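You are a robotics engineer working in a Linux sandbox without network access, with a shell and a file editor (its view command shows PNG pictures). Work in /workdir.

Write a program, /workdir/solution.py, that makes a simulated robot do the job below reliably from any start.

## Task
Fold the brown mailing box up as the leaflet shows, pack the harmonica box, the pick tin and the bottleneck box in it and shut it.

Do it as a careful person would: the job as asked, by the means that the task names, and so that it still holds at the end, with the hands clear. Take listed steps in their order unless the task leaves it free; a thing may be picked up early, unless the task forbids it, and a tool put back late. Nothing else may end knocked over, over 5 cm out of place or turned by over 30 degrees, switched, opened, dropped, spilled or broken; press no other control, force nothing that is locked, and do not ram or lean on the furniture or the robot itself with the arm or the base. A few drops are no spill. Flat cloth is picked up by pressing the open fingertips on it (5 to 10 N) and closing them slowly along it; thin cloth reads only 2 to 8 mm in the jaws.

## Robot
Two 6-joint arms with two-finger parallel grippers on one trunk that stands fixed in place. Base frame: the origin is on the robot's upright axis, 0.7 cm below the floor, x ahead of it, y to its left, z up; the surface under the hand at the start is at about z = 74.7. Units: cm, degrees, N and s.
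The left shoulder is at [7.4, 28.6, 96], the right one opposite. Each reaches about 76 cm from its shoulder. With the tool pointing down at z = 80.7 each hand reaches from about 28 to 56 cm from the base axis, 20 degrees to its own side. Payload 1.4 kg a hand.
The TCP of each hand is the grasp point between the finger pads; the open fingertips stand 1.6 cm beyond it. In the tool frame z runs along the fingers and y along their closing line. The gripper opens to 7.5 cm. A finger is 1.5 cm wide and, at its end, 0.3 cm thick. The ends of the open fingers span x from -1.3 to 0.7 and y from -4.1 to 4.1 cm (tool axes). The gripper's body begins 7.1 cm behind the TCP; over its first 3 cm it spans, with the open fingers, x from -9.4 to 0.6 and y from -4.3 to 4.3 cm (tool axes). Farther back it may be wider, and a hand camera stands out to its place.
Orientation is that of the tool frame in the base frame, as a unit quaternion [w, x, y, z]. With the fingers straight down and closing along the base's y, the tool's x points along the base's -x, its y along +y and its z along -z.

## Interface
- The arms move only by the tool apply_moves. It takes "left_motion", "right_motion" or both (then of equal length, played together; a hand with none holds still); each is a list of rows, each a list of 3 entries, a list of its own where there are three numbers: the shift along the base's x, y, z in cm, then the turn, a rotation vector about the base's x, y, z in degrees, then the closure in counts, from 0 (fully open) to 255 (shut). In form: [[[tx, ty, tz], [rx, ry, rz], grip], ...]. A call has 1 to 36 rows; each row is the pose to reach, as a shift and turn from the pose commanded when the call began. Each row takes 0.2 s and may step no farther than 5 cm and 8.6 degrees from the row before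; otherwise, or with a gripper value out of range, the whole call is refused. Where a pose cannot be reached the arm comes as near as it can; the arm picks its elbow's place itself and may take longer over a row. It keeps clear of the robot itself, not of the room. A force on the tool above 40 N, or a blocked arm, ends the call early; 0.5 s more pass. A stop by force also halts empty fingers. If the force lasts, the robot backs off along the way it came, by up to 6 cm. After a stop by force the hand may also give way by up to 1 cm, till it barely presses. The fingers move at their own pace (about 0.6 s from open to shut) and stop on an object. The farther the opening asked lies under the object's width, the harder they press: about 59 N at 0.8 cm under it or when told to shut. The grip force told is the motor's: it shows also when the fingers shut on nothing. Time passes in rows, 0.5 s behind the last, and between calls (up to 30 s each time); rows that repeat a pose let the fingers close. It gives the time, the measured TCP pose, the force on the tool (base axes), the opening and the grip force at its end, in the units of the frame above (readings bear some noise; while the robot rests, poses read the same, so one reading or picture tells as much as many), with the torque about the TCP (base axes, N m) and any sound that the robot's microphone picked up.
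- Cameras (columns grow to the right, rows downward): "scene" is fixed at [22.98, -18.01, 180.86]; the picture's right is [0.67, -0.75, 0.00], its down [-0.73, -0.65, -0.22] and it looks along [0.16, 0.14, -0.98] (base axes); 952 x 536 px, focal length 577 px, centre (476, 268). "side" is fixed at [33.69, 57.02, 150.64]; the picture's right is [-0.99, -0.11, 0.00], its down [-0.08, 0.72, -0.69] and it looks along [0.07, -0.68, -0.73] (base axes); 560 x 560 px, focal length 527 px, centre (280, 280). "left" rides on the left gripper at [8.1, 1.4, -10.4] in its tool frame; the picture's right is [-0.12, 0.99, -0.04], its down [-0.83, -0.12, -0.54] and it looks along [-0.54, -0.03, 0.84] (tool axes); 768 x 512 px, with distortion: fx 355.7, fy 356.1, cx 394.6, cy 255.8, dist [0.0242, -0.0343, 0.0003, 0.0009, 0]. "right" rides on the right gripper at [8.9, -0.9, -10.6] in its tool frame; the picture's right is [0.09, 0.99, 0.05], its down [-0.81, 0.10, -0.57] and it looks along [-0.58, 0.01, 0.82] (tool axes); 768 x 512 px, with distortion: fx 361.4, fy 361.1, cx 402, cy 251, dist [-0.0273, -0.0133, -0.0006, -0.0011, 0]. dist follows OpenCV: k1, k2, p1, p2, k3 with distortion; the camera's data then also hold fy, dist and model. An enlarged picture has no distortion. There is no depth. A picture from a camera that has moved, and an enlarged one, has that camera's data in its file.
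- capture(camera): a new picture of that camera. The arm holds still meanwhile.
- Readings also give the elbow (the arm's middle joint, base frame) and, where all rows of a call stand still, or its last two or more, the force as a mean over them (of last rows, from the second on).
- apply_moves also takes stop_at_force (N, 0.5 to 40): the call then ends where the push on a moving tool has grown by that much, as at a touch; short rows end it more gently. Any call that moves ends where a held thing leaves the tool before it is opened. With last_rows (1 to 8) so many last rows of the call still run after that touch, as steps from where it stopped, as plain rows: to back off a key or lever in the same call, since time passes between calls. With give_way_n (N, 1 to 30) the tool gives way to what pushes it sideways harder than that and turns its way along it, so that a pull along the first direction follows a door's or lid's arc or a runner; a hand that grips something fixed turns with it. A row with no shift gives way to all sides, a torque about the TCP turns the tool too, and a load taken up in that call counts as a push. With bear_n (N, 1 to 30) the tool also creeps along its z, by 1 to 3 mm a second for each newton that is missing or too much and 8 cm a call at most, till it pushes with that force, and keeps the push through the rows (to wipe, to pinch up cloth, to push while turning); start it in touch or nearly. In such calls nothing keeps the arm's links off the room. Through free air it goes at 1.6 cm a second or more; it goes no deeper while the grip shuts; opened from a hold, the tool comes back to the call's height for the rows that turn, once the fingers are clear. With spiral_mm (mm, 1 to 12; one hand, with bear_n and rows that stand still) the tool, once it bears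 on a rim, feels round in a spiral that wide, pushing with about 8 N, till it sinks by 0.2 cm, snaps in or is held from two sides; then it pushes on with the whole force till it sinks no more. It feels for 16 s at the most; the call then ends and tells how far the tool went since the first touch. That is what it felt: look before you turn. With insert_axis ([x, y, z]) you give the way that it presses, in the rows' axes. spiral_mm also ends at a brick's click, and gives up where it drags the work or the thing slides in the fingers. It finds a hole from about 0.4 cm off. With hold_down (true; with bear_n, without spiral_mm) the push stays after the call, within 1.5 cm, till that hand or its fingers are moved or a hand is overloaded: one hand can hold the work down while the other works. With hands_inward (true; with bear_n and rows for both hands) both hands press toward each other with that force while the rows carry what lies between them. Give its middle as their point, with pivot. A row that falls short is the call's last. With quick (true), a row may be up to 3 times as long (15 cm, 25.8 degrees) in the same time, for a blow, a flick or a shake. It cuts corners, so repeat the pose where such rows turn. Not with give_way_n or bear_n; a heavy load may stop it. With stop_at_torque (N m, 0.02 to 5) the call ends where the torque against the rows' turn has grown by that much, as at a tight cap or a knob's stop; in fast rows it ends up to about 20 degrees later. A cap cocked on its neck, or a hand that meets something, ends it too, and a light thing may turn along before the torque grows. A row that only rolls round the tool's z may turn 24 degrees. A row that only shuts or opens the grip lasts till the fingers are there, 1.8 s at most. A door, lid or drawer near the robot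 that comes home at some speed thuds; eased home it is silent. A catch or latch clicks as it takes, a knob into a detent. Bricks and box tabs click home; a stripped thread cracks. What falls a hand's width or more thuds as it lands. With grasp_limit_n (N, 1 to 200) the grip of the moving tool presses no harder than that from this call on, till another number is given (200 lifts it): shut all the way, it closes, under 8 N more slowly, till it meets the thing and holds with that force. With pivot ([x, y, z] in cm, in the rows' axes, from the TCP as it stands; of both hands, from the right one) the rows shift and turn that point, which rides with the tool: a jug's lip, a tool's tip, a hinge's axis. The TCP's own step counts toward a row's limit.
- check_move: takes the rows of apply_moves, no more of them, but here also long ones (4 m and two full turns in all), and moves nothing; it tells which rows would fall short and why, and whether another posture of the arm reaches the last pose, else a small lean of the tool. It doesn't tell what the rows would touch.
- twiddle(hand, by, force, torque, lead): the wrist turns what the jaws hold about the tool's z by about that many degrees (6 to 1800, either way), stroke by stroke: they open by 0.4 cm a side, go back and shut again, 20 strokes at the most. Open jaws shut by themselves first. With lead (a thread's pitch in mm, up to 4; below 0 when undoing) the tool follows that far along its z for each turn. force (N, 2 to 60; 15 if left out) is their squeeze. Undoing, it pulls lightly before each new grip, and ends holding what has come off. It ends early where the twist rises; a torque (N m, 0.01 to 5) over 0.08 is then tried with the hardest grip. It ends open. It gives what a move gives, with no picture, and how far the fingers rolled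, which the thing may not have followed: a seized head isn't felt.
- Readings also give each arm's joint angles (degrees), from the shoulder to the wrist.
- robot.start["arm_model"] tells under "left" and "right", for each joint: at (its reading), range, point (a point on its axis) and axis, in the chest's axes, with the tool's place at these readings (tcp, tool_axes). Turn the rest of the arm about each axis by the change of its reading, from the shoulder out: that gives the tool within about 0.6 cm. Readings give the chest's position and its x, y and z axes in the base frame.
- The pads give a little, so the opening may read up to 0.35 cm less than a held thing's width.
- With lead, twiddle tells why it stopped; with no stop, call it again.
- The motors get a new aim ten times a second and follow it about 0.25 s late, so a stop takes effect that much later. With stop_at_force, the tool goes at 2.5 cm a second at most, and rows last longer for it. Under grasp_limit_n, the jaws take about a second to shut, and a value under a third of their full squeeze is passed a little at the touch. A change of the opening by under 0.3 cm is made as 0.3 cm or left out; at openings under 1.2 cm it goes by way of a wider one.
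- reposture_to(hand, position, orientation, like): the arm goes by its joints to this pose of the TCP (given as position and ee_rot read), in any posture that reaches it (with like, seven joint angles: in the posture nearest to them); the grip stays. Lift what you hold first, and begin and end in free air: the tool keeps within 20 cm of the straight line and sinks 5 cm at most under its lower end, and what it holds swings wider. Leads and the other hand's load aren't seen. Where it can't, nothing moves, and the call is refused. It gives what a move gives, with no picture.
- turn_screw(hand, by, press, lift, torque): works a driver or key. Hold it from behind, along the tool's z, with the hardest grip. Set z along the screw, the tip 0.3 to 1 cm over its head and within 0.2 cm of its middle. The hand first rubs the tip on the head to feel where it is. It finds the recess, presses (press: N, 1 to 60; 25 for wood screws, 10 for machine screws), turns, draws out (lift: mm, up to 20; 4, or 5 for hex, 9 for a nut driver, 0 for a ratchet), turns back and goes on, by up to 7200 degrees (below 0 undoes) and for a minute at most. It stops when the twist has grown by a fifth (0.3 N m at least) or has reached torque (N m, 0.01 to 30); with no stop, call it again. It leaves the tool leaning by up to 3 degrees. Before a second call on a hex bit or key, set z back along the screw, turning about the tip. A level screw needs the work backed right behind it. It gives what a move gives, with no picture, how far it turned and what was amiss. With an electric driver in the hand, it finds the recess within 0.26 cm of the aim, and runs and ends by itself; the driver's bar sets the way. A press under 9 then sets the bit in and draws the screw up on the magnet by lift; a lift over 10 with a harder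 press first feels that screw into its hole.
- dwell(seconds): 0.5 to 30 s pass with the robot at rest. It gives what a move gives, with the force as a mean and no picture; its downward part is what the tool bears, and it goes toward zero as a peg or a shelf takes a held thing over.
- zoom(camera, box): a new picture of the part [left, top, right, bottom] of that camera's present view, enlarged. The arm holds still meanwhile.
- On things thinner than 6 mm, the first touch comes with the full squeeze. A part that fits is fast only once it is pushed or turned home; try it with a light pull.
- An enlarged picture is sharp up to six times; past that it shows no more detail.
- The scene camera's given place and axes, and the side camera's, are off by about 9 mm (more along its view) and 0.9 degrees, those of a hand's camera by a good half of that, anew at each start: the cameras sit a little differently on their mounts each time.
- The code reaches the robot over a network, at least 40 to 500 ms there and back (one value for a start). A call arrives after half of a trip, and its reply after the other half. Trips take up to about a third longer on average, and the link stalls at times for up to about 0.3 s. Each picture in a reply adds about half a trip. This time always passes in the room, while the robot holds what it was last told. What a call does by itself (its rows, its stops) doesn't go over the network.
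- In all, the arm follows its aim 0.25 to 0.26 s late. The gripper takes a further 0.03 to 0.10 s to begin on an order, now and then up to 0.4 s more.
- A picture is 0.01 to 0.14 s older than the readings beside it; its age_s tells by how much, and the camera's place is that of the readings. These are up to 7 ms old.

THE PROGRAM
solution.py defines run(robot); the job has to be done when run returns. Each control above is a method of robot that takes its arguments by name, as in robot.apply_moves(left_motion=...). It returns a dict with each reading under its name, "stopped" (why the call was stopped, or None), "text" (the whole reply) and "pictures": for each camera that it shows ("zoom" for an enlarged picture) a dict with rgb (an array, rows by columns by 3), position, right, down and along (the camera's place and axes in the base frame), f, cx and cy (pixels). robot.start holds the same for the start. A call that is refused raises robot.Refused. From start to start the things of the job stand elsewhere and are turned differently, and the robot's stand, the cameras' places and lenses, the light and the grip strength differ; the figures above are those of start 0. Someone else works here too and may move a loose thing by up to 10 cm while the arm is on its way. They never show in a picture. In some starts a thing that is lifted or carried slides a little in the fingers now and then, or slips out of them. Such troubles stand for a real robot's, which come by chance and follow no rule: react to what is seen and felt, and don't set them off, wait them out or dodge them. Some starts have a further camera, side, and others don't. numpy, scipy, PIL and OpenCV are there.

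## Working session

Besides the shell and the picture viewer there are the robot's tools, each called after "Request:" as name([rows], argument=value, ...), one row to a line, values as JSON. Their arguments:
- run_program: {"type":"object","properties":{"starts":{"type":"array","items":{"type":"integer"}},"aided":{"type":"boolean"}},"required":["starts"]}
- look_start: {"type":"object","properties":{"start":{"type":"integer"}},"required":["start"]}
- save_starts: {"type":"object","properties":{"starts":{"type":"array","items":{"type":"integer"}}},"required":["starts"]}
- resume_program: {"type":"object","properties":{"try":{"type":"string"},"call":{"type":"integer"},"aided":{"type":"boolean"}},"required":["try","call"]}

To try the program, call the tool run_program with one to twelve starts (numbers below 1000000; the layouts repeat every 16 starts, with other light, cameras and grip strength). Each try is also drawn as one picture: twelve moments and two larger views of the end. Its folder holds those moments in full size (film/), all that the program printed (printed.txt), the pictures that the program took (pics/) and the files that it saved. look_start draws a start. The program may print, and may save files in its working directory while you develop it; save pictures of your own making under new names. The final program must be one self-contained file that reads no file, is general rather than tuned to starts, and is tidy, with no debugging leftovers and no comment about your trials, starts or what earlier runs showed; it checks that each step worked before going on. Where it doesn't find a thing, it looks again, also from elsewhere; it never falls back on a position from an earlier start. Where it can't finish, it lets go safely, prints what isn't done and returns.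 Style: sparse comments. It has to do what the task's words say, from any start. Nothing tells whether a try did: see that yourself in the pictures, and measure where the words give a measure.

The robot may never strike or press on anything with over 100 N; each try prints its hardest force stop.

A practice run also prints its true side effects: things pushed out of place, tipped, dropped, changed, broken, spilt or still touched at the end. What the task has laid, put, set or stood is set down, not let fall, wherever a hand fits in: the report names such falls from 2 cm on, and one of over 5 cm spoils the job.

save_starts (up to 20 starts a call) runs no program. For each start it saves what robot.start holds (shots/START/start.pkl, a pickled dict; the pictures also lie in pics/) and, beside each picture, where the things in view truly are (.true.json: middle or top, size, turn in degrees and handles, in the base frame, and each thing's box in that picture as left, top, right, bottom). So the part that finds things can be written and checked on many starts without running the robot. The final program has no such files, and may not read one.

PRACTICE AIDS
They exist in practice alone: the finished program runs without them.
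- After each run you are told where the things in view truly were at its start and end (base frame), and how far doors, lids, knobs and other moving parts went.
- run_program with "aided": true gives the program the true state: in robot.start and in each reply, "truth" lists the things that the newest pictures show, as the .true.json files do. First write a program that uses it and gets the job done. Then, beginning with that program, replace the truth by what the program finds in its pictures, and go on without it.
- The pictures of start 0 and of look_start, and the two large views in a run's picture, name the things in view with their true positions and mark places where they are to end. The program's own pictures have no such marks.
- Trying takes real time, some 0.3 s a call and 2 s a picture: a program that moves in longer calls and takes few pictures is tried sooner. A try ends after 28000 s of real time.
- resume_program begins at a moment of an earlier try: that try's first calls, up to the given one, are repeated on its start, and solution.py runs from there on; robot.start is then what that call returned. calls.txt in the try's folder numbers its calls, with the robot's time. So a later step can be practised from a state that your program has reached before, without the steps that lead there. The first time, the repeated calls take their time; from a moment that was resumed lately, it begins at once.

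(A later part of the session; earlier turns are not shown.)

```bash
cd /workdir && wc -l src/*.py && cat src/job.py
```

```text
   190 src/arm.py
   123 src/base.py
   103 src/belief.py
   128 src/devlib.py
   139 src/devrig.py
   270 src/find.py
   523 src/job.py
   164 src/model.py
   327 src/pack.py
   266 src/plan.py
   170 src/rig.py
   126 src/view.py
  2529 total


# ---------------------------------------------------------------- folding

WALL, LID = PANELS['front'].reach, PANELS['lid'].reach
PRESS = 26
BROKEN, RAISED, TIPPED = 7, 38, 48
CATCHES = ((0, -3, 19, 5), (3, -4, 24, 7), (0, -5, 17, 5), (-3, -2, 28, 9))


def kept(angle):
    """The angle that a crease springs back to."""
    return 0.59 * angle


def flap_of(name, tilt, best=0):
    """A flap's length and the ways to set a hand across its crease."""
    span = 6 if 'side' in name else 4
    return PANELS[name].reach, grips(steps(-span, span, 2), np.linspace(-tilt, tilt, 5),
                                     lambda x, t: abs(x - best) / (20 if best else 50) + 8 * abs(t) / tilt ** 2)


def ear_grips(crease):
    up = np.sign(crease[2, 0])
    return grips([0.85 * up], up * np.arange(-135, -44, 15), lambda x, t: abs(abs(t) - 90) / 150)


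def closing(angle, length=LID):
    """A finger behind the lid when that stands at this angle from the table. Past upright the other one backs the box."""
    back = min(angle - np.interp(angle, [20, 60], [0, 10]), 90)
    tilt, opening = np.interp(angle, [20, 100], [-45, -35]), np.interp(angle, [100, 120], [0, 7.4])
    bite = (np.interp(angle, [50, 100, 125], [2, 5.5, 8.6]) if angle < 125
            else length + np.interp(angle, [150, 157], [5, 5.8]) / cosd(angle))
    along = max(angle, 104 + tilt)
    out, up = WALL * heading(back) + length * heading(angle) - bite * heading(along) + 0.2 * heading(angle - 90)
    return Stage(spot(out, up, tilt) @ shifted(y=opening / 2), opening, {'back': back, 'lid': angle - back})


def righting(back, lid):
    """A finger low on a lid that has sprung open, so that it rights the back wall and hardly bends the lid."""
    out, up = WALL * heading(back) + 2.2 * heading(back + lid - 5)
    return Stage(spot(out, up, -35) @ shifted(y=3.7), 7.4, {'back': back, 'lid': lid})


def tucking(angle, flap, tilt=-30):
    """The jaws round the lid's front edge, one fingertip on the flap and one on the lid, seen from the front crease."""
    out, up = V(-18.3, WALL + HALF_CARD) + LID * heading(180 - angle) + 2.7 * heading(183 - angle - flap)
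    return Stage(spot(out, up, tilt) @ shifted(y=-2.2), 4.4, {'back': 90, 'lid': angle - 90, 'flap': flap})


FRONT_PANELS = lineage('inner') + ['front ear+', 'front ear-']
ROLLED = {**dict.fromkeys(lineage('front ear+') + lineage('front ear-'), 89), 'front': 90, 'top': 80, 'inner': 100}
SPRUNG = [roughly({'front': front, 'top': top, 'inner': inner, 'side+': sides, 'side-': sides})
          for front, sides in ((56, 78), (88, 66)) for top, inner in ((8, 5), (52, 8), (48, 65))]
SHUT = dict(back=88, lid=94, flap=85)
AJAR = [roughly(dict(zip(SHUT, angles)), doubt) for *angles, doubt in
        ((86, 81, 88, 2), (87, 86, 42, 2), (84, 67, 48, 6), (56, 55, 52, 6), (54, 38, 56, 6))]
MIDDLE_GRIPS = grips((-1.5, 0, 1.5), range(-40, 41, 10), lambda x, t: abs(x) / 20 + abs(t) / 100)
FRONT_GRIP, PRESSED = spot(-0.33, 1.8), Stage(spot(-0.33, 1), 1, ROLLED, press=22)
WALL_GRIP, WALL_STOP = spot(-0.33, 3.4), spot(0.2, 3.8, -40)
ON_LID = spot(-0.3, 6.1, 10) @ shifted(y=-2.2)


class Work:
    """A hand set for a stroke."""

    def __init__(self, rig, stroke, arm, grip):
        self.rig, self.stroke, self.arm, self.grip = rig, stroke, arm, grip
        self.helper = self.held = None

    @property
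    def base(self):
        return self.rig.box.T @ self.stroke.base

    def at(self, T):
        return self.base @ T @ self.grip

    @property
    def before(self):
        return self.at(self.stroke.stages[0].T) @ shifted(z=-self.stroke.back_off)

    @property
    def now(self):
        return inv(self.base) @ self.arm.pose @ inv(self.grip)

    @property
    def height(self):
        return -self.now[2, 3]

    def on(self, box):
        """Where a hand that holds the box is when the box lies so."""
        return box.frames()['floor'] @ self.held

    def push(self, out, up, lever=(0, 0, 0)):
        R = self.base[:3, :3]
        return force(R @ V(0, out, -up), R @ lever)

    def arrive(self):
        self.rig.travel(self.arm, self.before, self.stroke.stages[0].opening)

    def follow(self, path, **options):
        if not self.rig.move(self.arm, path, **options):
            raise Mishap('the %s hand was stopped' % self.arm.name)
        if self.rig.holder and self.rig.holder.arm.empty:
            raise Mishap('the box has slipped')

    def move(self, path, **options):
        self.follow([(None if w[0] is None else self.at(w[0]), *w[1:]) for w in path], **options)

    def go(self, T=None, opening=None, push=None, **options):
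        self.move([(T, opening, push)], **options)

    def leave(self, opening):
        self.go(None, opening, NO_PUSH)
        self.rig.go(self.arm, self.arm.aim @ shifted(z=-self.stroke.back_off), step=2)


class Folder(Finder):
    misses = 0

    def begin(self, *strokes, rate=None):
        """Slides the box to where one of these strokes can be made, if need be, and sets a hand for it."""
        first_hold, rate = self.holder, rate or (lambda box: self.choose(strokes, box).score)
        for _ in range(4 * bool(self.walls())):
            score = rate(self.box) * (self.lid_room(self.box.T) > 0.3)
            goal = score < FAIR and self.place_for(rate, score)
            if goal:
                self.carry(goal.way)
            elif score < FAIR / 2 and first_hold and self.holder is first_hold:
                self.change_hold(strokes[0])
            else:
                break
        rate(self.box)
        return self.set_hands(self.choose(strokes, self.box))

    def set_hands(self, option):
        """Brings a hand before its stroke, and the other to the box if the stroke needs that."""
        _, _, stroke, arm, grip, hold = option
        if arm is None:
            raise Mishap('no hand reaches')
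        work, planned = Work(self, stroke, arm, grip), self.box.T
        work.arrive()
        if isinstance(stroke.helper, Stroke):
            work.helper = Work(self, stroke.helper, self.other(arm), hold)
            work.helper.arrive()
            self.look([work.helper.arm.name])
        elif not stroke.helper:
            self.park(self.other(arm))
        self.sight_box(arm)
        if norm(between(planned, self.box.T) / [4, 4, 4, 1, 1, 1]) > 2:
            raise Mishap('the box has moved')
        if hold is not None and not work.helper:
            self.steady(self.other(arm), hold)
        self.home_in(arm, work.before)
        return work

    def break_crease(self, name):
        """One fingertip pins the blank while the other catches the flap's edge, and the hand rolls over the first."""
        def rolled(angle, width):
            return spot(reach - width, 0.3, angle) @ shifted(y=width / 2 - angle / 120)

        def pinning(lever, inward, angle=0):
            return work.push(-inward, -PRESS, -lever * lean(angle)[:3, 1])
        along, tilt, squeeze, inward = CATCHES[self.misses % len(CATCHES)]
        reach, ways = flap_of(name, 15, along)
        astride = Stage(spot(reach / 2 - 0.4, HALF_CARD, tilt), reach + 2.2, press=PRESS)
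        work = self.begin(Stroke(self.box.crease(name), [astride, Stage(rolled(32, 6), 6, {name: 38}, press=PRESS)],
                                 ways, [name], 1.6))
        self.expect({name: 16})
        work.move([(astride.T,), (None, None, pinning(0.3, 0))], step=0.8)
        work.move([(None, reach + 2.2 - 2.4 * u, pinning(2.5 * u, inward * u)) for u in steps(0.2, 1, 0.16)],
                  rest=1, grasp_limit_n=squeeze)
        width = work.arm.opening
        here = shifted(*(work.now - rolled(0, width))[:2, 3])
        work.move([(here @ rolled(a, width), reach - 1, pinning(width / 2, inward * (1 - a / 34), a))
                   for a in 34 * steps(0, 1, 0.07) ** 1.5], rest=3)
        work.leave(FULL_OPENING)
        if 'wing' in name:
            self.belief.loosen(['flap'], 12)
        self.review(work.arm)
        self.misses = self.misses + 1 if self.box[name] < BROKEN else 0

    def stand_up(self, name, angle):
        """Shuts the jaws on a slightly raised flap, which stands it up, and leans it on to `angle`."""
        reach, ways = flap_of(name, 30)
        edge = reach * cosd(self.box[name])
        down = spot(edge + 0.7, 0, -3) @ shifted(y=-3.5)
        work = self.begin(Stroke(self.box.crease(name), [Stage(down, 7, press=8), Stage(on_flap(angle, 2.5), 0.3, {name: angle})],
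                                 ways, [name], 3.5))
        self.expect({name: kept(angle) - 6})
        work.move([(down, None, work.push(0, -4)), (spot(edge / 2 - 0.8, 0, -3), edge, work.push(0, -7))], step=1, grasp_limit_n=55)
        path = [(spot(np.interp(w, [0, 2.8, 5], [0.5, 2.4, 1.7]), np.interp(w, [0, 3], [1.6, 0])), w * (w > 1.2))
                for w in steps(edge, 0, 0.45)]
        work.move(path)
        work.go(spot(0, 2.0), 0, work.push(0, -2), rest=4)
        radius = work.height
        path = [(on_flap(a, radius),) for a in steps(90, angle, 7)]
        work.move(path, rest=3)
        work.move(path[::-1])
        edge = reach * cosd(kept(angle))
        work.go(spot(edge / 2, radius), edge + 2.5)
        work.leave(edge + 2.5)
        self.review(work.arm, 1.5)

    def overbend(self, name, angle):
        """One fingertip pins the blank while the other shuts and draws a raised flap far past upright."""
        def bending(a):
            tilt = min((a - start) * 0.8, 34, (187 - a) * 0.8)
            width = (pin * cosd(tilt) + reach * cosd(a - tilt) + HALF_CARD if a < 90 + tilt
                     else (pin * sind(a) + HALF_CARD * (1 + cosd(a))) / sind(a - tilt))
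            return Stage(spot(-pin, HALF_CARD, tilt) @ shifted(y=width / 2), width, {name: a}, press=24)

        def pressing(stage):
            return stage.T, stage.opening, work.push(-3, -stage.press, -stage.T[:3, 1] * stage.opening / 2)
        reach, ways = flap_of(name, 20)
        start = self.box[name]
        pin = min(7.2 - reach * cosd(start), reach + 0.9, 3.6 if name == 'top' else 6)
        down = Stage(spot(reach * cosd(start) + 0.9, HALF_CARD) @ shifted(y=-3.75), FULL_OPENING)
        work = self.begin(Stroke(self.box.crease(name), [down] + [bending(a) for a in steps(start, angle, 40)], ways, [name], 6))
        self.expect({name: kept(angle) - 3})
        work.move([(shifted(z=-0.5) @ down.T,), (spot(3.75 - pin, 0.6),)], step=1.5)
        path = [pressing(bending(a)) for a in steps(start, angle, 8)]
        work.move(path, step=1, rest=5, grasp_limit_n=30)
        if 'wing' in name:
            pin = np.clip(-(work.now @ shifted(y=-work.arm.opening / 2))[1, 3], pin - 1.3, pin)
            work.go(None, bending(angle).opening, rest=2)
        self.hold()
        work.move(path[:len(path) // 4:-1], step=1)
        work.go(shifted(y=0.7) @ bending(start + 20).T, FULL_OPENING, NO_PUSH)
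        work.leave(FULL_OPENING)
        self.review(work.arm)

    def walls(self):
        return [name for name in ('side+', 'side-', 'front') if self.box[name] > (80 if name == 'front' else RAISED)]

    def wall_holds(self, floors, bends=None):
        """The strokes that take a wall and go with the floor through these places, which bend creases by `bends`."""
        box, strokes = self.box, []
        for name in self.walls():
            edge, grip = WALL * cosd(box[name]), FRONT_GRIP if name == 'front' else on_flap(88, 1.8)
            stages = [Stage(spot(edge / 2 + grip[1, 3], 1.6), abs(edge) + 3)]
            stages += [Stage(grip, 1 if bends else 4, bend, floor) for floor, bend in zip(floors, bends or itertools.repeat({}))]
            ways = grips((-6.9, -5, -2.6, 0, 2.6, 5, 6.9), range(-54, 55, 9), lambda x, t: abs(t) / 200)
            strokes += [Stroke(box.crease(name), stages, ways, FRONT_PANELS if name == 'front' else [name], 5.5)]
        return strokes

    def take(self, work):
        """The hand takes a wall by its faces and keeps it."""
        work.go(work.stroke.stages[0].T, step=1.5)
        work.go(work.stroke.stages[1].T, 0, grasp_limit_n=55, rest=4)
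        work.held = work.stroke.base @ shifted(z=1.8 - work.height) @ work.stroke.stages[1].T @ work.grip
        work.arm.holding = work
        return work

    def release(self, work):
        work.arm.holding = None
        work.leave(4.5)
        self.review(work.arm, 1.5)

    def rock(self, work, name, first, last):
        """Tips the held box over a crease, which the table then bends."""
        work.follow([(self.box.T @ PANELS[name].bent(-tip) @ work.held, None, force(-min(tip / 4, 4) * EZ))
                     for tip in steps(first, last, 5)], rest=2)

    def carry(self, whole_way):
        """Slides the box through these places, in as many holds as it takes. A tipped box is set upright meanwhile."""
        holder, way, tip = self.holder, whole_way, self.box['tip']
        while not holder:
            option = self.choose(self.wall_holds([inv(self.box.T) @ box.T for box in [self.box] + way[::-3]]), self.box)
            if option.score > FAIR or len(way) < 2:
                break
            way = way[:len(way) * 3 // 4]
        work = holder or self.take(self.set_hands(option))
        self.park(self.other(work.arm))
        if tip > 5:
            self.lay_lid(0)
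        work.held = inv(self.box.T) @ work.arm.aim if holder else work.held
        self.move(work.arm, [(box.T @ work.held,) for box in way], step=1.6, turn=3.5)
        end = work.arm.aim
        self.home_in(work.arm, end, 0.4)
        self.belief.x[[0, 1, 3]] += between(self.box.T, end @ inv(work.held))[[3, 4, 2]]
        if holder:
            self.review(work.arm, 1.5)
        else:
            self.release(work)
        if tip > 5:
            self.lay_lid(TIPPED)
        if len(way) < len(whole_way):
            self.carry(whole_way[len(way):])

    def fold_ear(self, name, angle):
        start, side = self.box[name], PANELS[name].parent
        base = self.box.but({side: 88}).crease(name)
        around = Stage(shifted(z=3.6 * cosd(self.box[side])) @ on_flap(start, 4.3), 4)
        stages = [Stage(on_flap(a, 4.3), 0.3, {name: a, side: 88}) for a in np.linspace(start, angle, 6)]
        work = self.begin(Stroke(base, [around] + stages, ear_grips(base), [name], 4, NAMES))
        self.expect({name: kept(angle)})
        work.go(around.T, step=1.5)
        work.go(None, 0, grasp_limit_n=20)
        work.move([(on_flap(a, 4.3),) for a in steps(start, angle, 7)], rest=5)
        self.hold()
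        work.move([(on_flap(a, 4.3),) for a in steps(angle, kept(angle), 7)])
        work.leave(3)
        self.review(work.arm, 0.3)

    def tipping(self, name):
        tips = (0, 20, 38, 55)
        return self.wall_holds([PANELS[name].bent(-tip) for tip in tips], [{name: tip} for tip in tips])

    def lift_front(self):
        work = self.take(self.begin(*self.tipping('front')))
        self.expect({'front': 25})
        self.rock(work, 'front', 0, 55)
        self.hold()
        self.rock(work, 'front', 55, 0)
        self.release(work)

    def roll_front(self):
        """The back of a finger lifts the front wall and folds the inner wall over the ears; the jaws press it home."""
        def lifting(front):
            slope = front + fold
            tilt, bite = min(slope / 2 - 55, 0), np.interp(slope, [50, 90], [2.0, 1.5])
            out, up = WALL * heading(front) + 5.53 * heading(slope) - bite * heading(max(slope, 104 + tilt))
            return Stage(spot(out + 0.2, up, tilt), 0, {'front': front})

        def rolling(slope):
            out, up = V(-0.3, WALL + 0.1) + np.interp(slope, [125, 180], [3.9, 1.3]) * heading(slope)
            opening = np.interp(slope, [95, 145], [0.6, 3.5])
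            T = spot(out, up, np.interp(slope, [90, 150], [-10, 0])) @ shifted(y=opening / 2)
            return Stage(T, opening, dict(front=90, top=slope - 90))

        def reached():
            _, out, down = (work.now @ shifted(y=-work.arm.opening / 2))[:3, 3]
            return 90 + atand(-0.3 - out, -down - WALL - 0.1)
        fold = self.box['top'] + self.box['inner']
        fold *= fold > 20
        rise = [lifting(a) for a in steps(self.box['front'], 90, 12)]
        start = rise[0]._replace(T=shifted(0, 1.4, -0.8 * (fold > 0)) @ rise[0].T)
        work = self.begin(Stroke(self.box.crease('front'), [start] + rise[1::2] + [rolling(a) for a in steps(100, 180, 25)] + [PRESSED],
                                 MIDDLE_GRIPS, lineage('inner'), 4, ['floor']))
        self.expect(ROLLED, *SPRUNG)
        work.go(start.T)
        work.move([(s.T, 0, work.push(*2 * heading(s.angles['front'] + fold + 90))) for s in rise], step=1.2)
        for newtons in range(5, 14):
            slope = reached()
            if slope < 138:
                work.go(*rolling(slope + 15)[:2], work.push(*newtons * heading(slope + 112)), step=1.2)
        for slope, newtons in ((155, 10), (168, 13), (180, 16)):
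            work.go(*rolling(slope)[:2], work.push(*newtons * heading(168 + 0.6 * slope)), step=1.2)
        for pull in (4, 6, 8, 10):
            if work.now[1, 3] < -1.6:
                work.go(None, None, work.push(pull, -13), rest=2)
        work.go(spot(-0.7, WALL), None, work.push(-3, -12), step=0.4, rest=2)
        self.lock_front(work)

    def press_front(self):
        """Takes hold again of a front wall that is rolled but has not clicked, and stands it up."""
        def astride(front):
            return Stage(on_flap(front, WALL - 1.2) @ shifted(y=-1.3), 3.6, {'front': front})
        rise = [astride(a) for a in steps(self.box['front'], 93, 12)]
        work = self.begin(Stroke(self.box.crease('front'), rise + [PRESSED], MIDDLE_GRIPS, FRONT_PANELS, 4, ['floor']))
        self.expect(ROLLED, *SPRUNG)
        work.move([stage[:2] for stage in rise], step=1)
        self.lock_front(work)

    def lock_front(self, work):
        for _ in range(5):
            if not self.seat_tabs(work) or self.clicks:
                break
        work.leave(2.5)
        if self.clicks:
            self.belief.lock(ROLLED)
            self.outcomes = UNCHANGED
        else:
            self.park(self.other(work.arm))
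            self.overlook(work.arm, self.box.at(0, -9, 5), 0)
        self.review(work.arm, 0.5)

    def seat_tabs(self, work):
        """Wedges the inner wall down, squeezes the double wall, and bears on it with an easing grip till the tabs click.

        Tells whether the jaws are still astride the wall.
        """
        for newtons in (7, 8, 10, 12, 14):
            outer = np.interp(work.height, [4.3, 5], [0.3, 1])
            if work.height > 1.8:
                work.go(spot(outer - 1.4, work.height - 0.1), 2.8, work.push(-1, -4))
                work.go(spot(outer / 2 - 1.4, max(work.height - 1.6, 1.5)), outer + 2.8,
                        work.push(0, -newtons if work.height > 3.8 else -7), step=0.8)
        work.go(spot(-0.33, max(work.height - 1.5, 1.4)), 0, work.push(0, -2), step=0.4, rest=6, grasp_limit_n=55)
        astride = work.arm.opening > 0.55 or work.height > 4
        if 0.55 < work.arm.opening < 1.15 and work.height < 3:
            if work.height < 1.2:
                work.move([(None, 1.6, NO_PUSH), (spot(-0.33, 2),)], rest=1)
                work.go(None, 0, rest=3)
            work.go(spot(-0.33, work.height), 0, work.push(0, -28), rest=3)
            for squeeze in (24, 20, 17, 14):
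                if not self.clicks and work.height > 0.7:
                    work.go(rest=4, grasp_limit_n=squeeze)
            work.go(None, 0, NO_PUSH)
        work.move([(None, 2), (spot(-0.33, max(work.height, 2.5)),)])
        return astride

    def lid_hand(self, box):
        return self.right if cosd(box['yaw']) < 0 else self.left

    def lid_holds(self):
        strokes = self.tipping('back')
        for stroke in strokes:
            stroke.costs = stroke.costs + (stroke.poses[:, -1] @ V(0, 0, -15, 1))[:, 1] / 30
            stroke.only = self.other(self.lid_hand(self.box))
        return strokes

    def take_for_lid(self):
        return self.holder or self.take(self.begin(*self.lid_holds()))

    def change_hold(self, stroke):
        """Takes the box anew, where it suits a stroke on the lid that the present hold can't bring it to."""
        def rate(box):
            arm = self.lid_hand(box)
            scores = self.scores(arm, stroke, was.but({key: box[key] for key in PLACE}))
            for shuns, most in ((box.T @ stroke.poses[scores.argmax()], 1), (None, 1.3 * FAIR)):
                for hold in holds:
                    hold.only, hold.shuns = self.other(arm), shuns
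                score = scores.max() > 0 and min(scores.max(), self.choose(holds, box).score, most)
                if score > FAIR:
                    break
            return score
        was = self.box
        if was['tip'] > 5:
            self.lay_lid(0)
        self.release(self.holder)
        holds = self.lid_holds()
        self.take(self.begin(*holds, rate=rate))
        if was['tip'] > 5:
            self.lay_lid(TIPPED)

    def lift_back(self):
        holder = self.take_for_lid()
        self.expect({'back': 20})
        self.rock(holder, 'back', 0, 55)
        self.hold()
        self.rock(holder, 'back', 55, 0)
        self.review(holder.arm)

    def push_lid(self, pushes, helper=None):
        """Sets a finger behind the lid, ready to push it through these stages."""
        out, up = WALL * (heading(self.box['back']) - heading(pushes[0].angles['back']))
        first = Stage(spot(out + 1.5, up - 0.8) @ pushes[0].T, pushes[0].opening)
        return self.begin(Stroke(self.box.crease('back'), [first] + pushes[1:], MIDDLE_GRIPS, lineage('flap'), 3, helper))

    def raise_back(self):
        self.take_for_lid()
        start, length = self.box['back'] + self.box['lid'], LID + PANELS['flap'].reach
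        work = self.push_lid([closing(a, length) for a in steps(start, 98, 18)])
        self.expect({'back': 38, 'lid': 0})
        work.move([(work.stroke.stages[0].T,)] + [(closing(a, length).T,) for a in steps(start, 98, 5)], step=2)
        self.hold()
        work.move([(closing(a, length).T,) for a in steps(98, 28, 5)], step=2)
        work.leave(0)
        self.review(work.arm)

    def lay_lid(self, tip):
        """Tips the held box back so that the lid lies on the table, or with `tip` 0 sets it upright again."""
        holder, was = self.take_for_lid(), self.box['tip']
        self.park(self.other(holder.arm))
        self.expect({'tip': tip, 'back': tip, 'lid': 0} if tip else {'back': 30, 'lid': 0})
        if not tip:
            self.belief.expect('tip', 0, 0.01)
        self.rock(holder, 'back', was, tip)
        self.review(holder.arm)
        if self.box['tip'] < tip - 9:
            raise Mishap('the box has slid in the jaws')

    def shut(self):
        """One hand lowers the lid, whose wings go in by themselves. The other holds the box, then tucks in the flap."""
        back, lid, flap = self.box['back'], self.box['lid'], min(self.box['flap'], 60)
        if lid < 25:
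            rise, hold = [closing(a) for a in np.linspace(back + lid, 115, 21)], (WALL_GRIP, 2.6)
        else:
            rise, hold = [righting(a, lid) for a in np.linspace(back, 93, 6)], (WALL_STOP, 0)
        low, angle = closing(157), np.clip(back + lid, 160, 166)
        eased = low._replace(T=shifted(z=-0.2) @ low.T @ spot(3.7, 0, -5) @ shifted(y=-3.7))
        above = tucking(angle - 4, flap)
        holds = [Stage(*hold, stage.angles) for stage in rise[::5]] + [Stage(WALL_STOP, 0, closing(148).angles)]
        holds += [above._replace(T=shifted(z=-2) @ above.T), tucking(169, 99), Stage(ON_LID, 4.4, SHUT)]
        ways = grips((-3, -1.5, 0, 1.5, 3), range(-40, 41, 10), lambda x, t: abs(x) / 20 + abs(t) / 100)
        work = self.push_lid(rise[::5] + [closing(148), low, eased, eased],
                             Stroke(self.box.crease('front'), holds, ways, FRONT_PANELS + ['flap', 'lid']))
        helper = work.helper
        self.expect(SHUT, *AJAR)
        helper.move([hold, (None, 0, HOLD / 3 * (lid < 25))], step=1.5, rest=3, grasp_limit_n=30)
        work.move([stage[:2] for stage in work.stroke.stages[:1] + rise], step=2)
        if lid < 25:
            helper.move([(None, 0, NO_PUSH), (shifted(y=-0.7) @ WALL_GRIP, 2.4), (WALL_STOP @ shifted(y=-1.2),)])
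        work.move([closing(a)[:2] for a in steps(max(115, 93 + lid), 150, 4)])
        helper.move([(WALL_STOP @ shifted(0, -helper.arm.opening / 2, -2.5),), (spot(6, 6.5, -30), 0)], step=1.5)
        work.move([closing(a)[:2] for a in steps(150, 157, 4)])
        self.home_in(work.arm, work.at(low.T))
        helper.move([(spot(4, 13, -30),), holds[-3][:2]])
        self.home_in(helper.arm, helper.at(holds[-3].T))
        helper.go(tucking(angle + 2, flap).T, step=0.7)
        work.go(eased.T)
        self.home_in(work.arm, work.at(eased.T))
        self.tuck(helper, angle, flap)
        work.move([(closing(a).T,) for a in steps(157, 105, 8)])
        work.leave(None)
        self.park(work.arm)
        self.overlook(helper.arm, self.box.at(0, -9, 8), 0)
        self.review(helper.arm, 1.5)

    def tuck(self, work, angle, flap):
        """Bends the flap in and brings the lid down with it. Only if the flap passes the front wall is the lid pressed home."""
        for newtons in (5.3, 6.5, 8):
            work.move([(tucking(angle, flap + u * (102 - flap)).T, None, work.push(-newtons * u, -1))
                       for u in steps(0.2, 1, 0.16)], step=0.7)
            work.move([(tucking(170, 100, tilt).T, None, work.push(-newtons, -4, (0, -2, 1))) for tilt in (-30, -18)], step=0.7, rest=2)
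            if work.height < 7:
                work.go(ON_LID, None, work.push(0, -8, -2.2 * EY), turn=5, rest=4)
                self.hold()
                break
            angle, flap = 165, 85
        work.move([(None, None, NO_PUSH), (spot(4, 12, -30),)], step=1.5)
```

View /workdir/tmp/v.png

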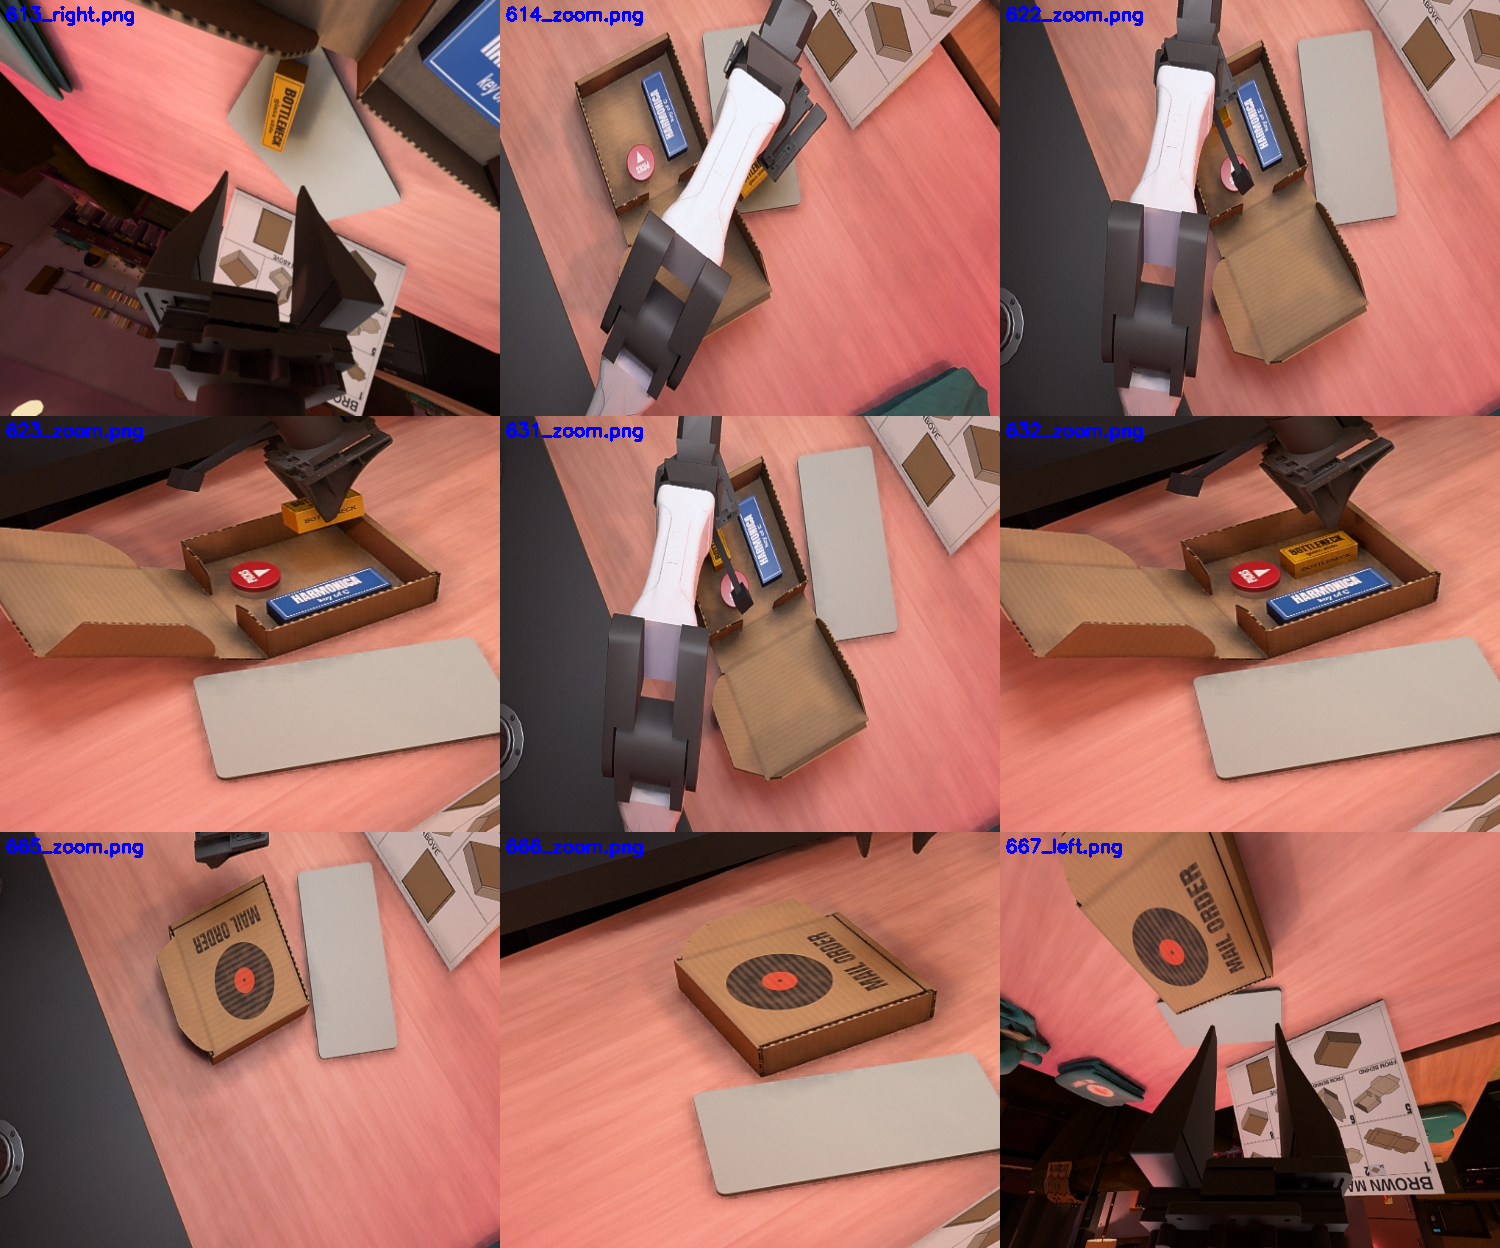

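```bash
cd /workdir && cat src/pack.py
```

```text
# ---------------------------------------------------------------- packing

SLOTS = {'harmonica box': (0, 4.2, 180), 'pick tin': (-4.1, -2.4, 30), 'bottleneck box': (3.25, -2.7, 30)}
GENTLE = 9
PLAYS = ((3.2, 0), (1.8, 0.3))
FLIP, HERE, ABOVE = turned(EX, 180), np.eye(4), shifted(z=-7.5)


def item_grips(item, along=0.2, aside=12):
    """Ways to take a thing by its width, up to a share `along` it from its middle and leaning `aside`."""
    if item.round:
        ways = list(itertools.product([0], range(0, 360, 15), (0, 15, 30, 40, 46, 51), {12 - aside, 0, aside - 12}))
    else:
        ways = list(itertools.product(V(-along, 0, along) * item.size[0], (0, 180), range(-20, 51, 10), steps(-aside, aside, 12)))
    return (np.array([lying(x, 0, cosd(tilt) - 1.4 - abs(tilt) / 150 - abs(side) / 200, yaw)
                      @ shifted(-sind(tilt)) @ lean(side) @ turned(-EY, tilt)
                      for x, yaw, tilt, side in ways]),
            np.array([abs(x) / 12 + abs(tilt) / 200 + abs(side) / 70 for x, _, tilt, side in ways]))


def hooks(way, best, cost):
    """Ways to slant shut fingers over a thing's rim, their straight edge leading the `way`, their tips away from the `best` one."""
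    ways = list(itertools.product(range(0, 360, 10), (45, 51, 57), (-100, 100)))
    poses = np.array([turned(EZ, yaw) @ turned(-EY, tilt) @ turned(EZ, roll) @ shifted(z=1.7) for yaw, tilt, roll in ways])
    return poses, cost + V(*ways)[:, 1] / 150 + poses[:, :3, 2] @ best / 4 - poses[:, :3, 0] @ way / 3


def slot(item, arrangement):
    """The poses on the box's floor that a thing may have when the three are turned and mirrored so."""
    (x, y, step), (turn, mirror) = SLOTS[item.name], arrangement
    return [turned(EZ, turn) @ lying(mirror * x, y, 2 * HALF_CARD, yaw) for yaw in range(0, 360, step)]


class Packer(Folder):
    arrangements = list(itertools.product((0, 90, 180, 270), (1, -1)))

    def in_box(self, item):
        return inv(self.box.T) @ item.T

    def unpacked(self):
        return [item for item in self.items if item.name not in self.contents]

    def slots(self, item):
        """The places for a thing in the arrangement begun with, or if they are taken, the roomiest of all in the box."""
        def clearance(T):
            P = moved(T, np.concatenate([item.corners * share for share in (1, 0.6, 0.2)]))
            return min([7.8 - np.abs(P[:, :2]).max()] + [prism.beside(moved(box, P)).min() for prism in taken])
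        box, taken = self.box.T, [other.prism for other in self.items if other.name in self.contents]
        free = [T for each in self.arrangements for T in slot(item, each) if clearance(T) > 0.2]
        anywhere = [lying(x, y, 2 * HALF_CARD, yaw) for x, y, yaw in block(range(-5, 6), range(-5, 6), range(0, 360, 45)) if not free]
        return free or [T for T in sorted(anywhere, key=clearance)[-24:] if clearance(T) > 0]

    def plans(self, item, box, least=FAIR):
        """The ways to take a thing while the box lies so, each with a stroke that sets it down in that same grip."""
        def stroke(T, opening, back_off, which):
            stages = [Stage(ABOVE, opening), Stage(HERE, opening)]
            return Stroke(T @ FLIP, stages, (ways[which], costs[which]), [item.name, 'board', 'floor'], back_off)
        (ways, costs), width = item_grips(item), item.size[1]
        for arm, (play, extra) in itertools.product(self.arms, PLAYS):
            take = stroke(inv(box.T) @ item.T, min(width + play, FULL_OPENING), 3, ...)
            take_scores = self.scores(arm, take, box)
            good = take_scores >= least
            for T in self.slots(item) if good.any() else []:
                put = stroke(T, width + 1.2, 0, good)
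                scores = np.minimum(self.scores(arm, put, box), take_scores[good])
                i = np.argmax(scores - put.costs - (scores < least))
                if scores[i] >= least:
                    yield Option(scores[i], put.costs[i] + extra, take, arm, put.grips[i], None), put

    def place_for_packing(self):
        """Where the box should lie so that most of the things can be put in, or None if no place will do."""
        places, best, most = self.places(), None, 0
        for rank, box in enumerate(places[:30:3] + places[30::20][:60]):
            count = sum(any(self.plans(item, box)) for item in self.unpacked())
            if count > most:
                best, most = box, count
            if best and most + rank / 20 >= len(self.unpacked()):
                break
        return best

    def approach(self, item, option):
        """Brings the hand over a thing and looks whether it still lies there."""
        work, was = Work(self, option.stroke, option.arm, option.grip), item.T
        work.arrive()
        self.park(self.other(work.arm))
        if not self.spot(item, item.place, [work.arm.name, 'scene']):
            self.find(item)
            work.arrive()
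        turn = 0 if item.round else wrap(between(was, item.T)[2], 180)
        if norm((item.T - was)[:3, 3]) > 2 or abs(turn) > 12:
            raise Mishap('the %s has moved' % item.name)
        # The hand's view tells in which direction the thing lies, but hardly how far off.
        sight = unit(item.place + item.size[2] * EZ - (work.arm.pose @ V(*work.arm.camera, 1))[:3])
        item.lay(pose(item.place + sight * dot(sight, was[:3, 3] - item.place), rot(EZ, turn) @ was[:3, :3]))
        work.stroke.base = self.in_box(item) @ FLIP
        close = shifted(z=-3.5) @ work.stroke.stages[1].T
        work.go(close)
        self.home_in(work.arm, work.at(close))
        return work

    def pack(self, item, option, put):
        work = self.approach(item, option)
        work.go(HERE, step=1)
        work.go(None, 0, grasp_limit_n=GENTLE, rest=5)
        try:
            work.go(ABOVE, step=1.5)
            self.deliver(item, Work(self, put, work.arm, work.grip))
        except Mishap:
            self.deliver(item, work)
            raise
        self.arrangements = [each for each in self.arrangements if norm((slot(item, each)[0] - put.base)[:3, 3]) < 0.7]
        self.review(work.arm, 0.3)
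        self.find(item, work.arm)
        if np.abs(moved(self.in_box(item), item.corners)[:, :2]).max() < 7.9:
            self.contents[item.name] = self.in_box(item)

    def deliver(self, item, work):
        """Sets a thing down at the end of a stroke, if the hand still has it."""
        arm, load, item.prism = work.arm, moved(inv(work.grip) @ FLIP, item.corners), None
        if arm.opening > 1.5:
            self.travel(arm, work.at(ABOVE), 0, (load, np.zeros(len(load))))
            with contextlib.suppress(Mishap):
                self.review(arm, 0.2)
        if arm.opening > 1.5:
            work.go(ABOVE)
            self.home_in(arm, work.at(ABOVE))
            work.move([(shifted(z=-1),), (HERE, None, work.push(0, -3))], step=1, rest=2)
            self.go(arm, None, arm.opening + 1.3, NO_PUSH, rest=2)
            self.go(arm, work.at(ABOVE), step=1.5)
            item.lay(work.base @ FLIP)

    def drawings(self, item, arm, hooked):
        """Strokes that draw a thing toward the arm, or away from the box's wall: in the jaws, or hooked by the fingertips."""
        def stroke(start, shift, ways, opening=0, turn=0):
            stages = [Stage(pose(start) @ T, min(opening, FULL_OPENING)) for T in (shifted(z=-6), HERE, lying(*shift, turn))]
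            return Stroke(self.in_box(item) @ FLIP, stages, ways, [item.name, 'board'] + NAMES * inside, 3, only=arm)
        (length, width, height), inside = item.size, bool(PANELS['floor'].beside(self.in_box(item)[:3, 3]) < 0)
        best = unit(((self.box.at(0, 0, 0) if inside else V(6, 30 * arm.side, 0)) - item.place) * [1, 1, 0]) @ (item.T @ FLIP)[:3, :3]
        poses, costs = item_grips(item, 0.36, 24)
        if inside:
            yield stroke(0 * EZ, 2.5 * best, (poses, costs + 1.5 * poses[:, :3, 2] @ best), width + 1.2)
        elif not hooked:
            lengthwise = np.clip(wrap(atand(best[1], best[0]), 180), -40, 40) * (not item.round)
            for (play, extra), turn in itertools.product(PLAYS, {0, lengthwise / 2, lengthwise}):
                yield stroke(0 * EZ, 4.5 * best, (poses, costs + extra - abs(turn) / 100), width + play, turn)
        for swerve in (0, 55, -55) * hooked:
            way = rot(EZ, swerve) @ best
            if item.round:
                yield stroke(-way * (width / 2 + 1.3) - height * EZ, 6 * rot(EZ, 0.7 * swerve) @ best, hooks(way, best, abs(swerve) / 80))
            elif abs(way[1]) > 0.5:
                yield stroke(V(length / 4, -width / 2, 0) * np.sign(way) - 1.5 * way - height * EZ, 7 * way,
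                             hooks(way, best, abs(swerve) / 80))

    def draw(self, items):
        """Shifts one of these things, none of which can be packed from where it lies."""
        options = []
        for hooked in (False, True):
            options += [(self.choose(self.drawings(item, arm, hooked), self.box), item) for item in items for arm in self.arms]
            option, item = max(options, key=lambda pair: (min(pair[0].score, FAIR), -pair[0].cost))
            if option.score > FAIR / 2:
                break
        if option.arm is None:
            raise Trouble('no hand reaches the %s' % item.name)
        work = self.approach(item, option)
        _, start, end = work.stroke.stages
        work.go(start.T, step=0.8)
        work.go(None, 0, grasp_limit_n=GENTLE, rest=5)
        work.go(end.T, step=0.7, rest=2)
        work.move([(None, start.opening), (shifted(z=-8) @ end.T,)], step=1.5)
        item.lay(work.base @ end.T @ inv(start.T) @ FLIP)
        self.find(item, work.arm)

    def pack_next(self):
        for item in self.items:
            if item.name in self.contents:
                item.lay(self.box.T @ self.contents[item.name])
            elif not item.prism:
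                self.find(item)
        for item in self.unpacked():
            plans = list(self.plans(item, self.box, FAIR / 2))
            if plans:
                return self.pack(item, *max(plans, key=lambda plan: plan[0].score - plan[0].cost))
        place = self.place_for_packing()
        if place and place.way:
            self.carry(place.way)
        else:
            self.draw(self.unpacked())


# ---------------------------------------------------------------- the job

class Job(Packer):
    def until(self, done, act, tries=3):
        for _ in range(tries):
            if done():
                break
            try:
                act()
            except Mishap:
                self.recover()
        return done()

    def bend(self, name, wanted, least, act, tries=3):
        """Works on a crease till it stays at the wanted angle, or at the least that will do."""
        if not self.until(lambda: self.box[name] >= wanted, act, tries) and self.box[name] < least:
            raise Trouble('the %s stays at %d degrees' % (name, self.box[name]))

    def let_go(self, arm):
        """Sets down the box if the hand holds it, and takes the hand off whatever it may touch."""
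        work, arm.holding = arm.holding, None
        if work:
            self.park(self.other(arm))
            with contextlib.suppress(Mishap):
                if not arm.empty:
                    self.rock(work, 'back', self.box['tip'], 0)
            self.belief.loosen(['back'], abs(self.box['tip']) / 3)
            self.belief.expect('tip', 0, 0.01)
        self.go(arm, None, None, NO_PUSH)
        if work or arm.opening > arm.wanted_opening + 0.12:
            self.go(arm, None, min(arm.opening + 2.5, FULL_OPENING), rest=2)
        if arm.tip[2] < self.box['z'] + 10:
            self.go(arm, arm.aim @ shifted(z=-6), step=1.5)

    def clear_hands(self):
        for arm in sorted(self.arms, key=lambda arm: bool(arm.holding)):
            self.let_go(arm)
        for arm in self.arms:
            self.park(arm)

    def recover(self):
        self.clear_hands()
        self.belief.loosen(PLACE, 2)
        self.belief.loosen(NAMES[1:], 3)
        outcomes = [(odds or -5, angles) for odds, angles in self.outcomes]
        for again, cameras in enumerate(self.vantages([self.box.at(0, 0, 8)])):
            if again and self.look(cameras, outcomes, 30 if again > 1 else 14):
                self.outcomes = UNCHANGED
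                return
        raise Trouble('the box is not to be seen')

    def raise_flap(self, name, lean_to, bend_to, wanted, least):
        def act():
            if PANELS[name].parent == 'lid' and self.box['tip'] < 35:
                self.lay_lid(TIPPED)
            elif self.box[name] < next(enough):
                self.break_crease(name)
            elif self.box[name] < RAISED or bend_to == lean_to:
                self.stand_up(name, lean_to)
            else:
                self.overbend(name, bend_to)
        enough = itertools.cycle((13, 13, BROKEN))
        self.bend(name, RAISED, RAISED, act, 14)
        self.bend(name, wanted, least, act, 6)

    def handier_first(self, kind):
        return sorted((kind + '+', kind + '-'), key=lambda name: abs((self.box.T @ self.box.crease(name))[0, 3] - 41))

    def fold_sides(self):
        for name in self.handier_first('side'):
            self.raise_flap(name, 125, 152, 74, 68)

    def fold_ears(self):
        for side in '+-':
            self.bend('front ear' + side, 70, 65, lambda: self.fold_ear('front ear' + side, 132))
        for side in '+-':
            self.bend('back ear' + side, 84, 76, lambda: self.fold_ear('back ear' + side, 152))

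    def fold_front(self):
        def act():
            if self.box['top'] + self.box['inner'] > 85:
                self.press_front()
            else:
                self.roll_front()
        self.bend('front', 15, 10, self.lift_front)
        if not self.until(lambda: self.clicks, act, 5):
            raise Trouble('the tabs have not clicked')

    def fold_back(self):
        self.lid_spread = True
        self.bend('back', 12, 9, self.lift_back)
        self.bend('back', 30, 20, self.raise_back)

    def fold_wings(self):
        self.raise_flap('flap', 108, 108, 48, 42)
        for name in self.handier_first('wing'):
            self.raise_flap(name, 125, 160, 86, 72)
        self.raise_flap('flap', 108, 108, 44, RAISED)
        self.lid_spread = False
        self.until(lambda: not self.holder, self.set_down)

    def set_down(self):
        self.lay_lid(0)
        place = self.place_for_packing()
        if place and place.way:
            self.carry(place.way)
        self.release(self.holder)

    def pack_all(self):
        for arm in self.arms:
            self.park(arm)
        for item in self.items:
            self.find(item)
        if not any(self.plans(self.items[0], self.box)):
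            self.arrangements = [each for each in self.arrangements if abs(cosd(self.box['yaw'] + each[0])) > 0.7]
        if not self.until(lambda: not self.unpacked(), self.pack_next, 24):
            raise Trouble('the %s is not in the box' % self.unpacked()[0].name)
        self.items = []

    def shut_lid(self):
        if not self.until(lambda: self.box['back'] + self.box['lid'] > 177 and self.box['flap'] > 65, self.shut, 5):
            raise Trouble('the lid stays open')


def run(robot):
    job = Job(robot)
    todo = [('find the blank', job.survey), ('fold up the sides', job.fold_sides), ('fold in the ears', job.fold_ears),
            ('roll the front wall', job.fold_front), ('fold up the back wall', job.fold_back),
            ('fold the wings and the flap', job.fold_wings), ('pack the three things', job.pack_all), ('shut the lid', job.shut_lid)]
    try:
        while todo:
            todo[0][1]()
            todo.pop(0)
    except (Trouble, robot.Refused, ValueError, IndexError, np.linalg.LinAlgError, cv2.error) as trouble:
        print('Not done: %s (%s).' % (', '.join(name for name, _ in todo), trouble))
    job.clear_hands()
```

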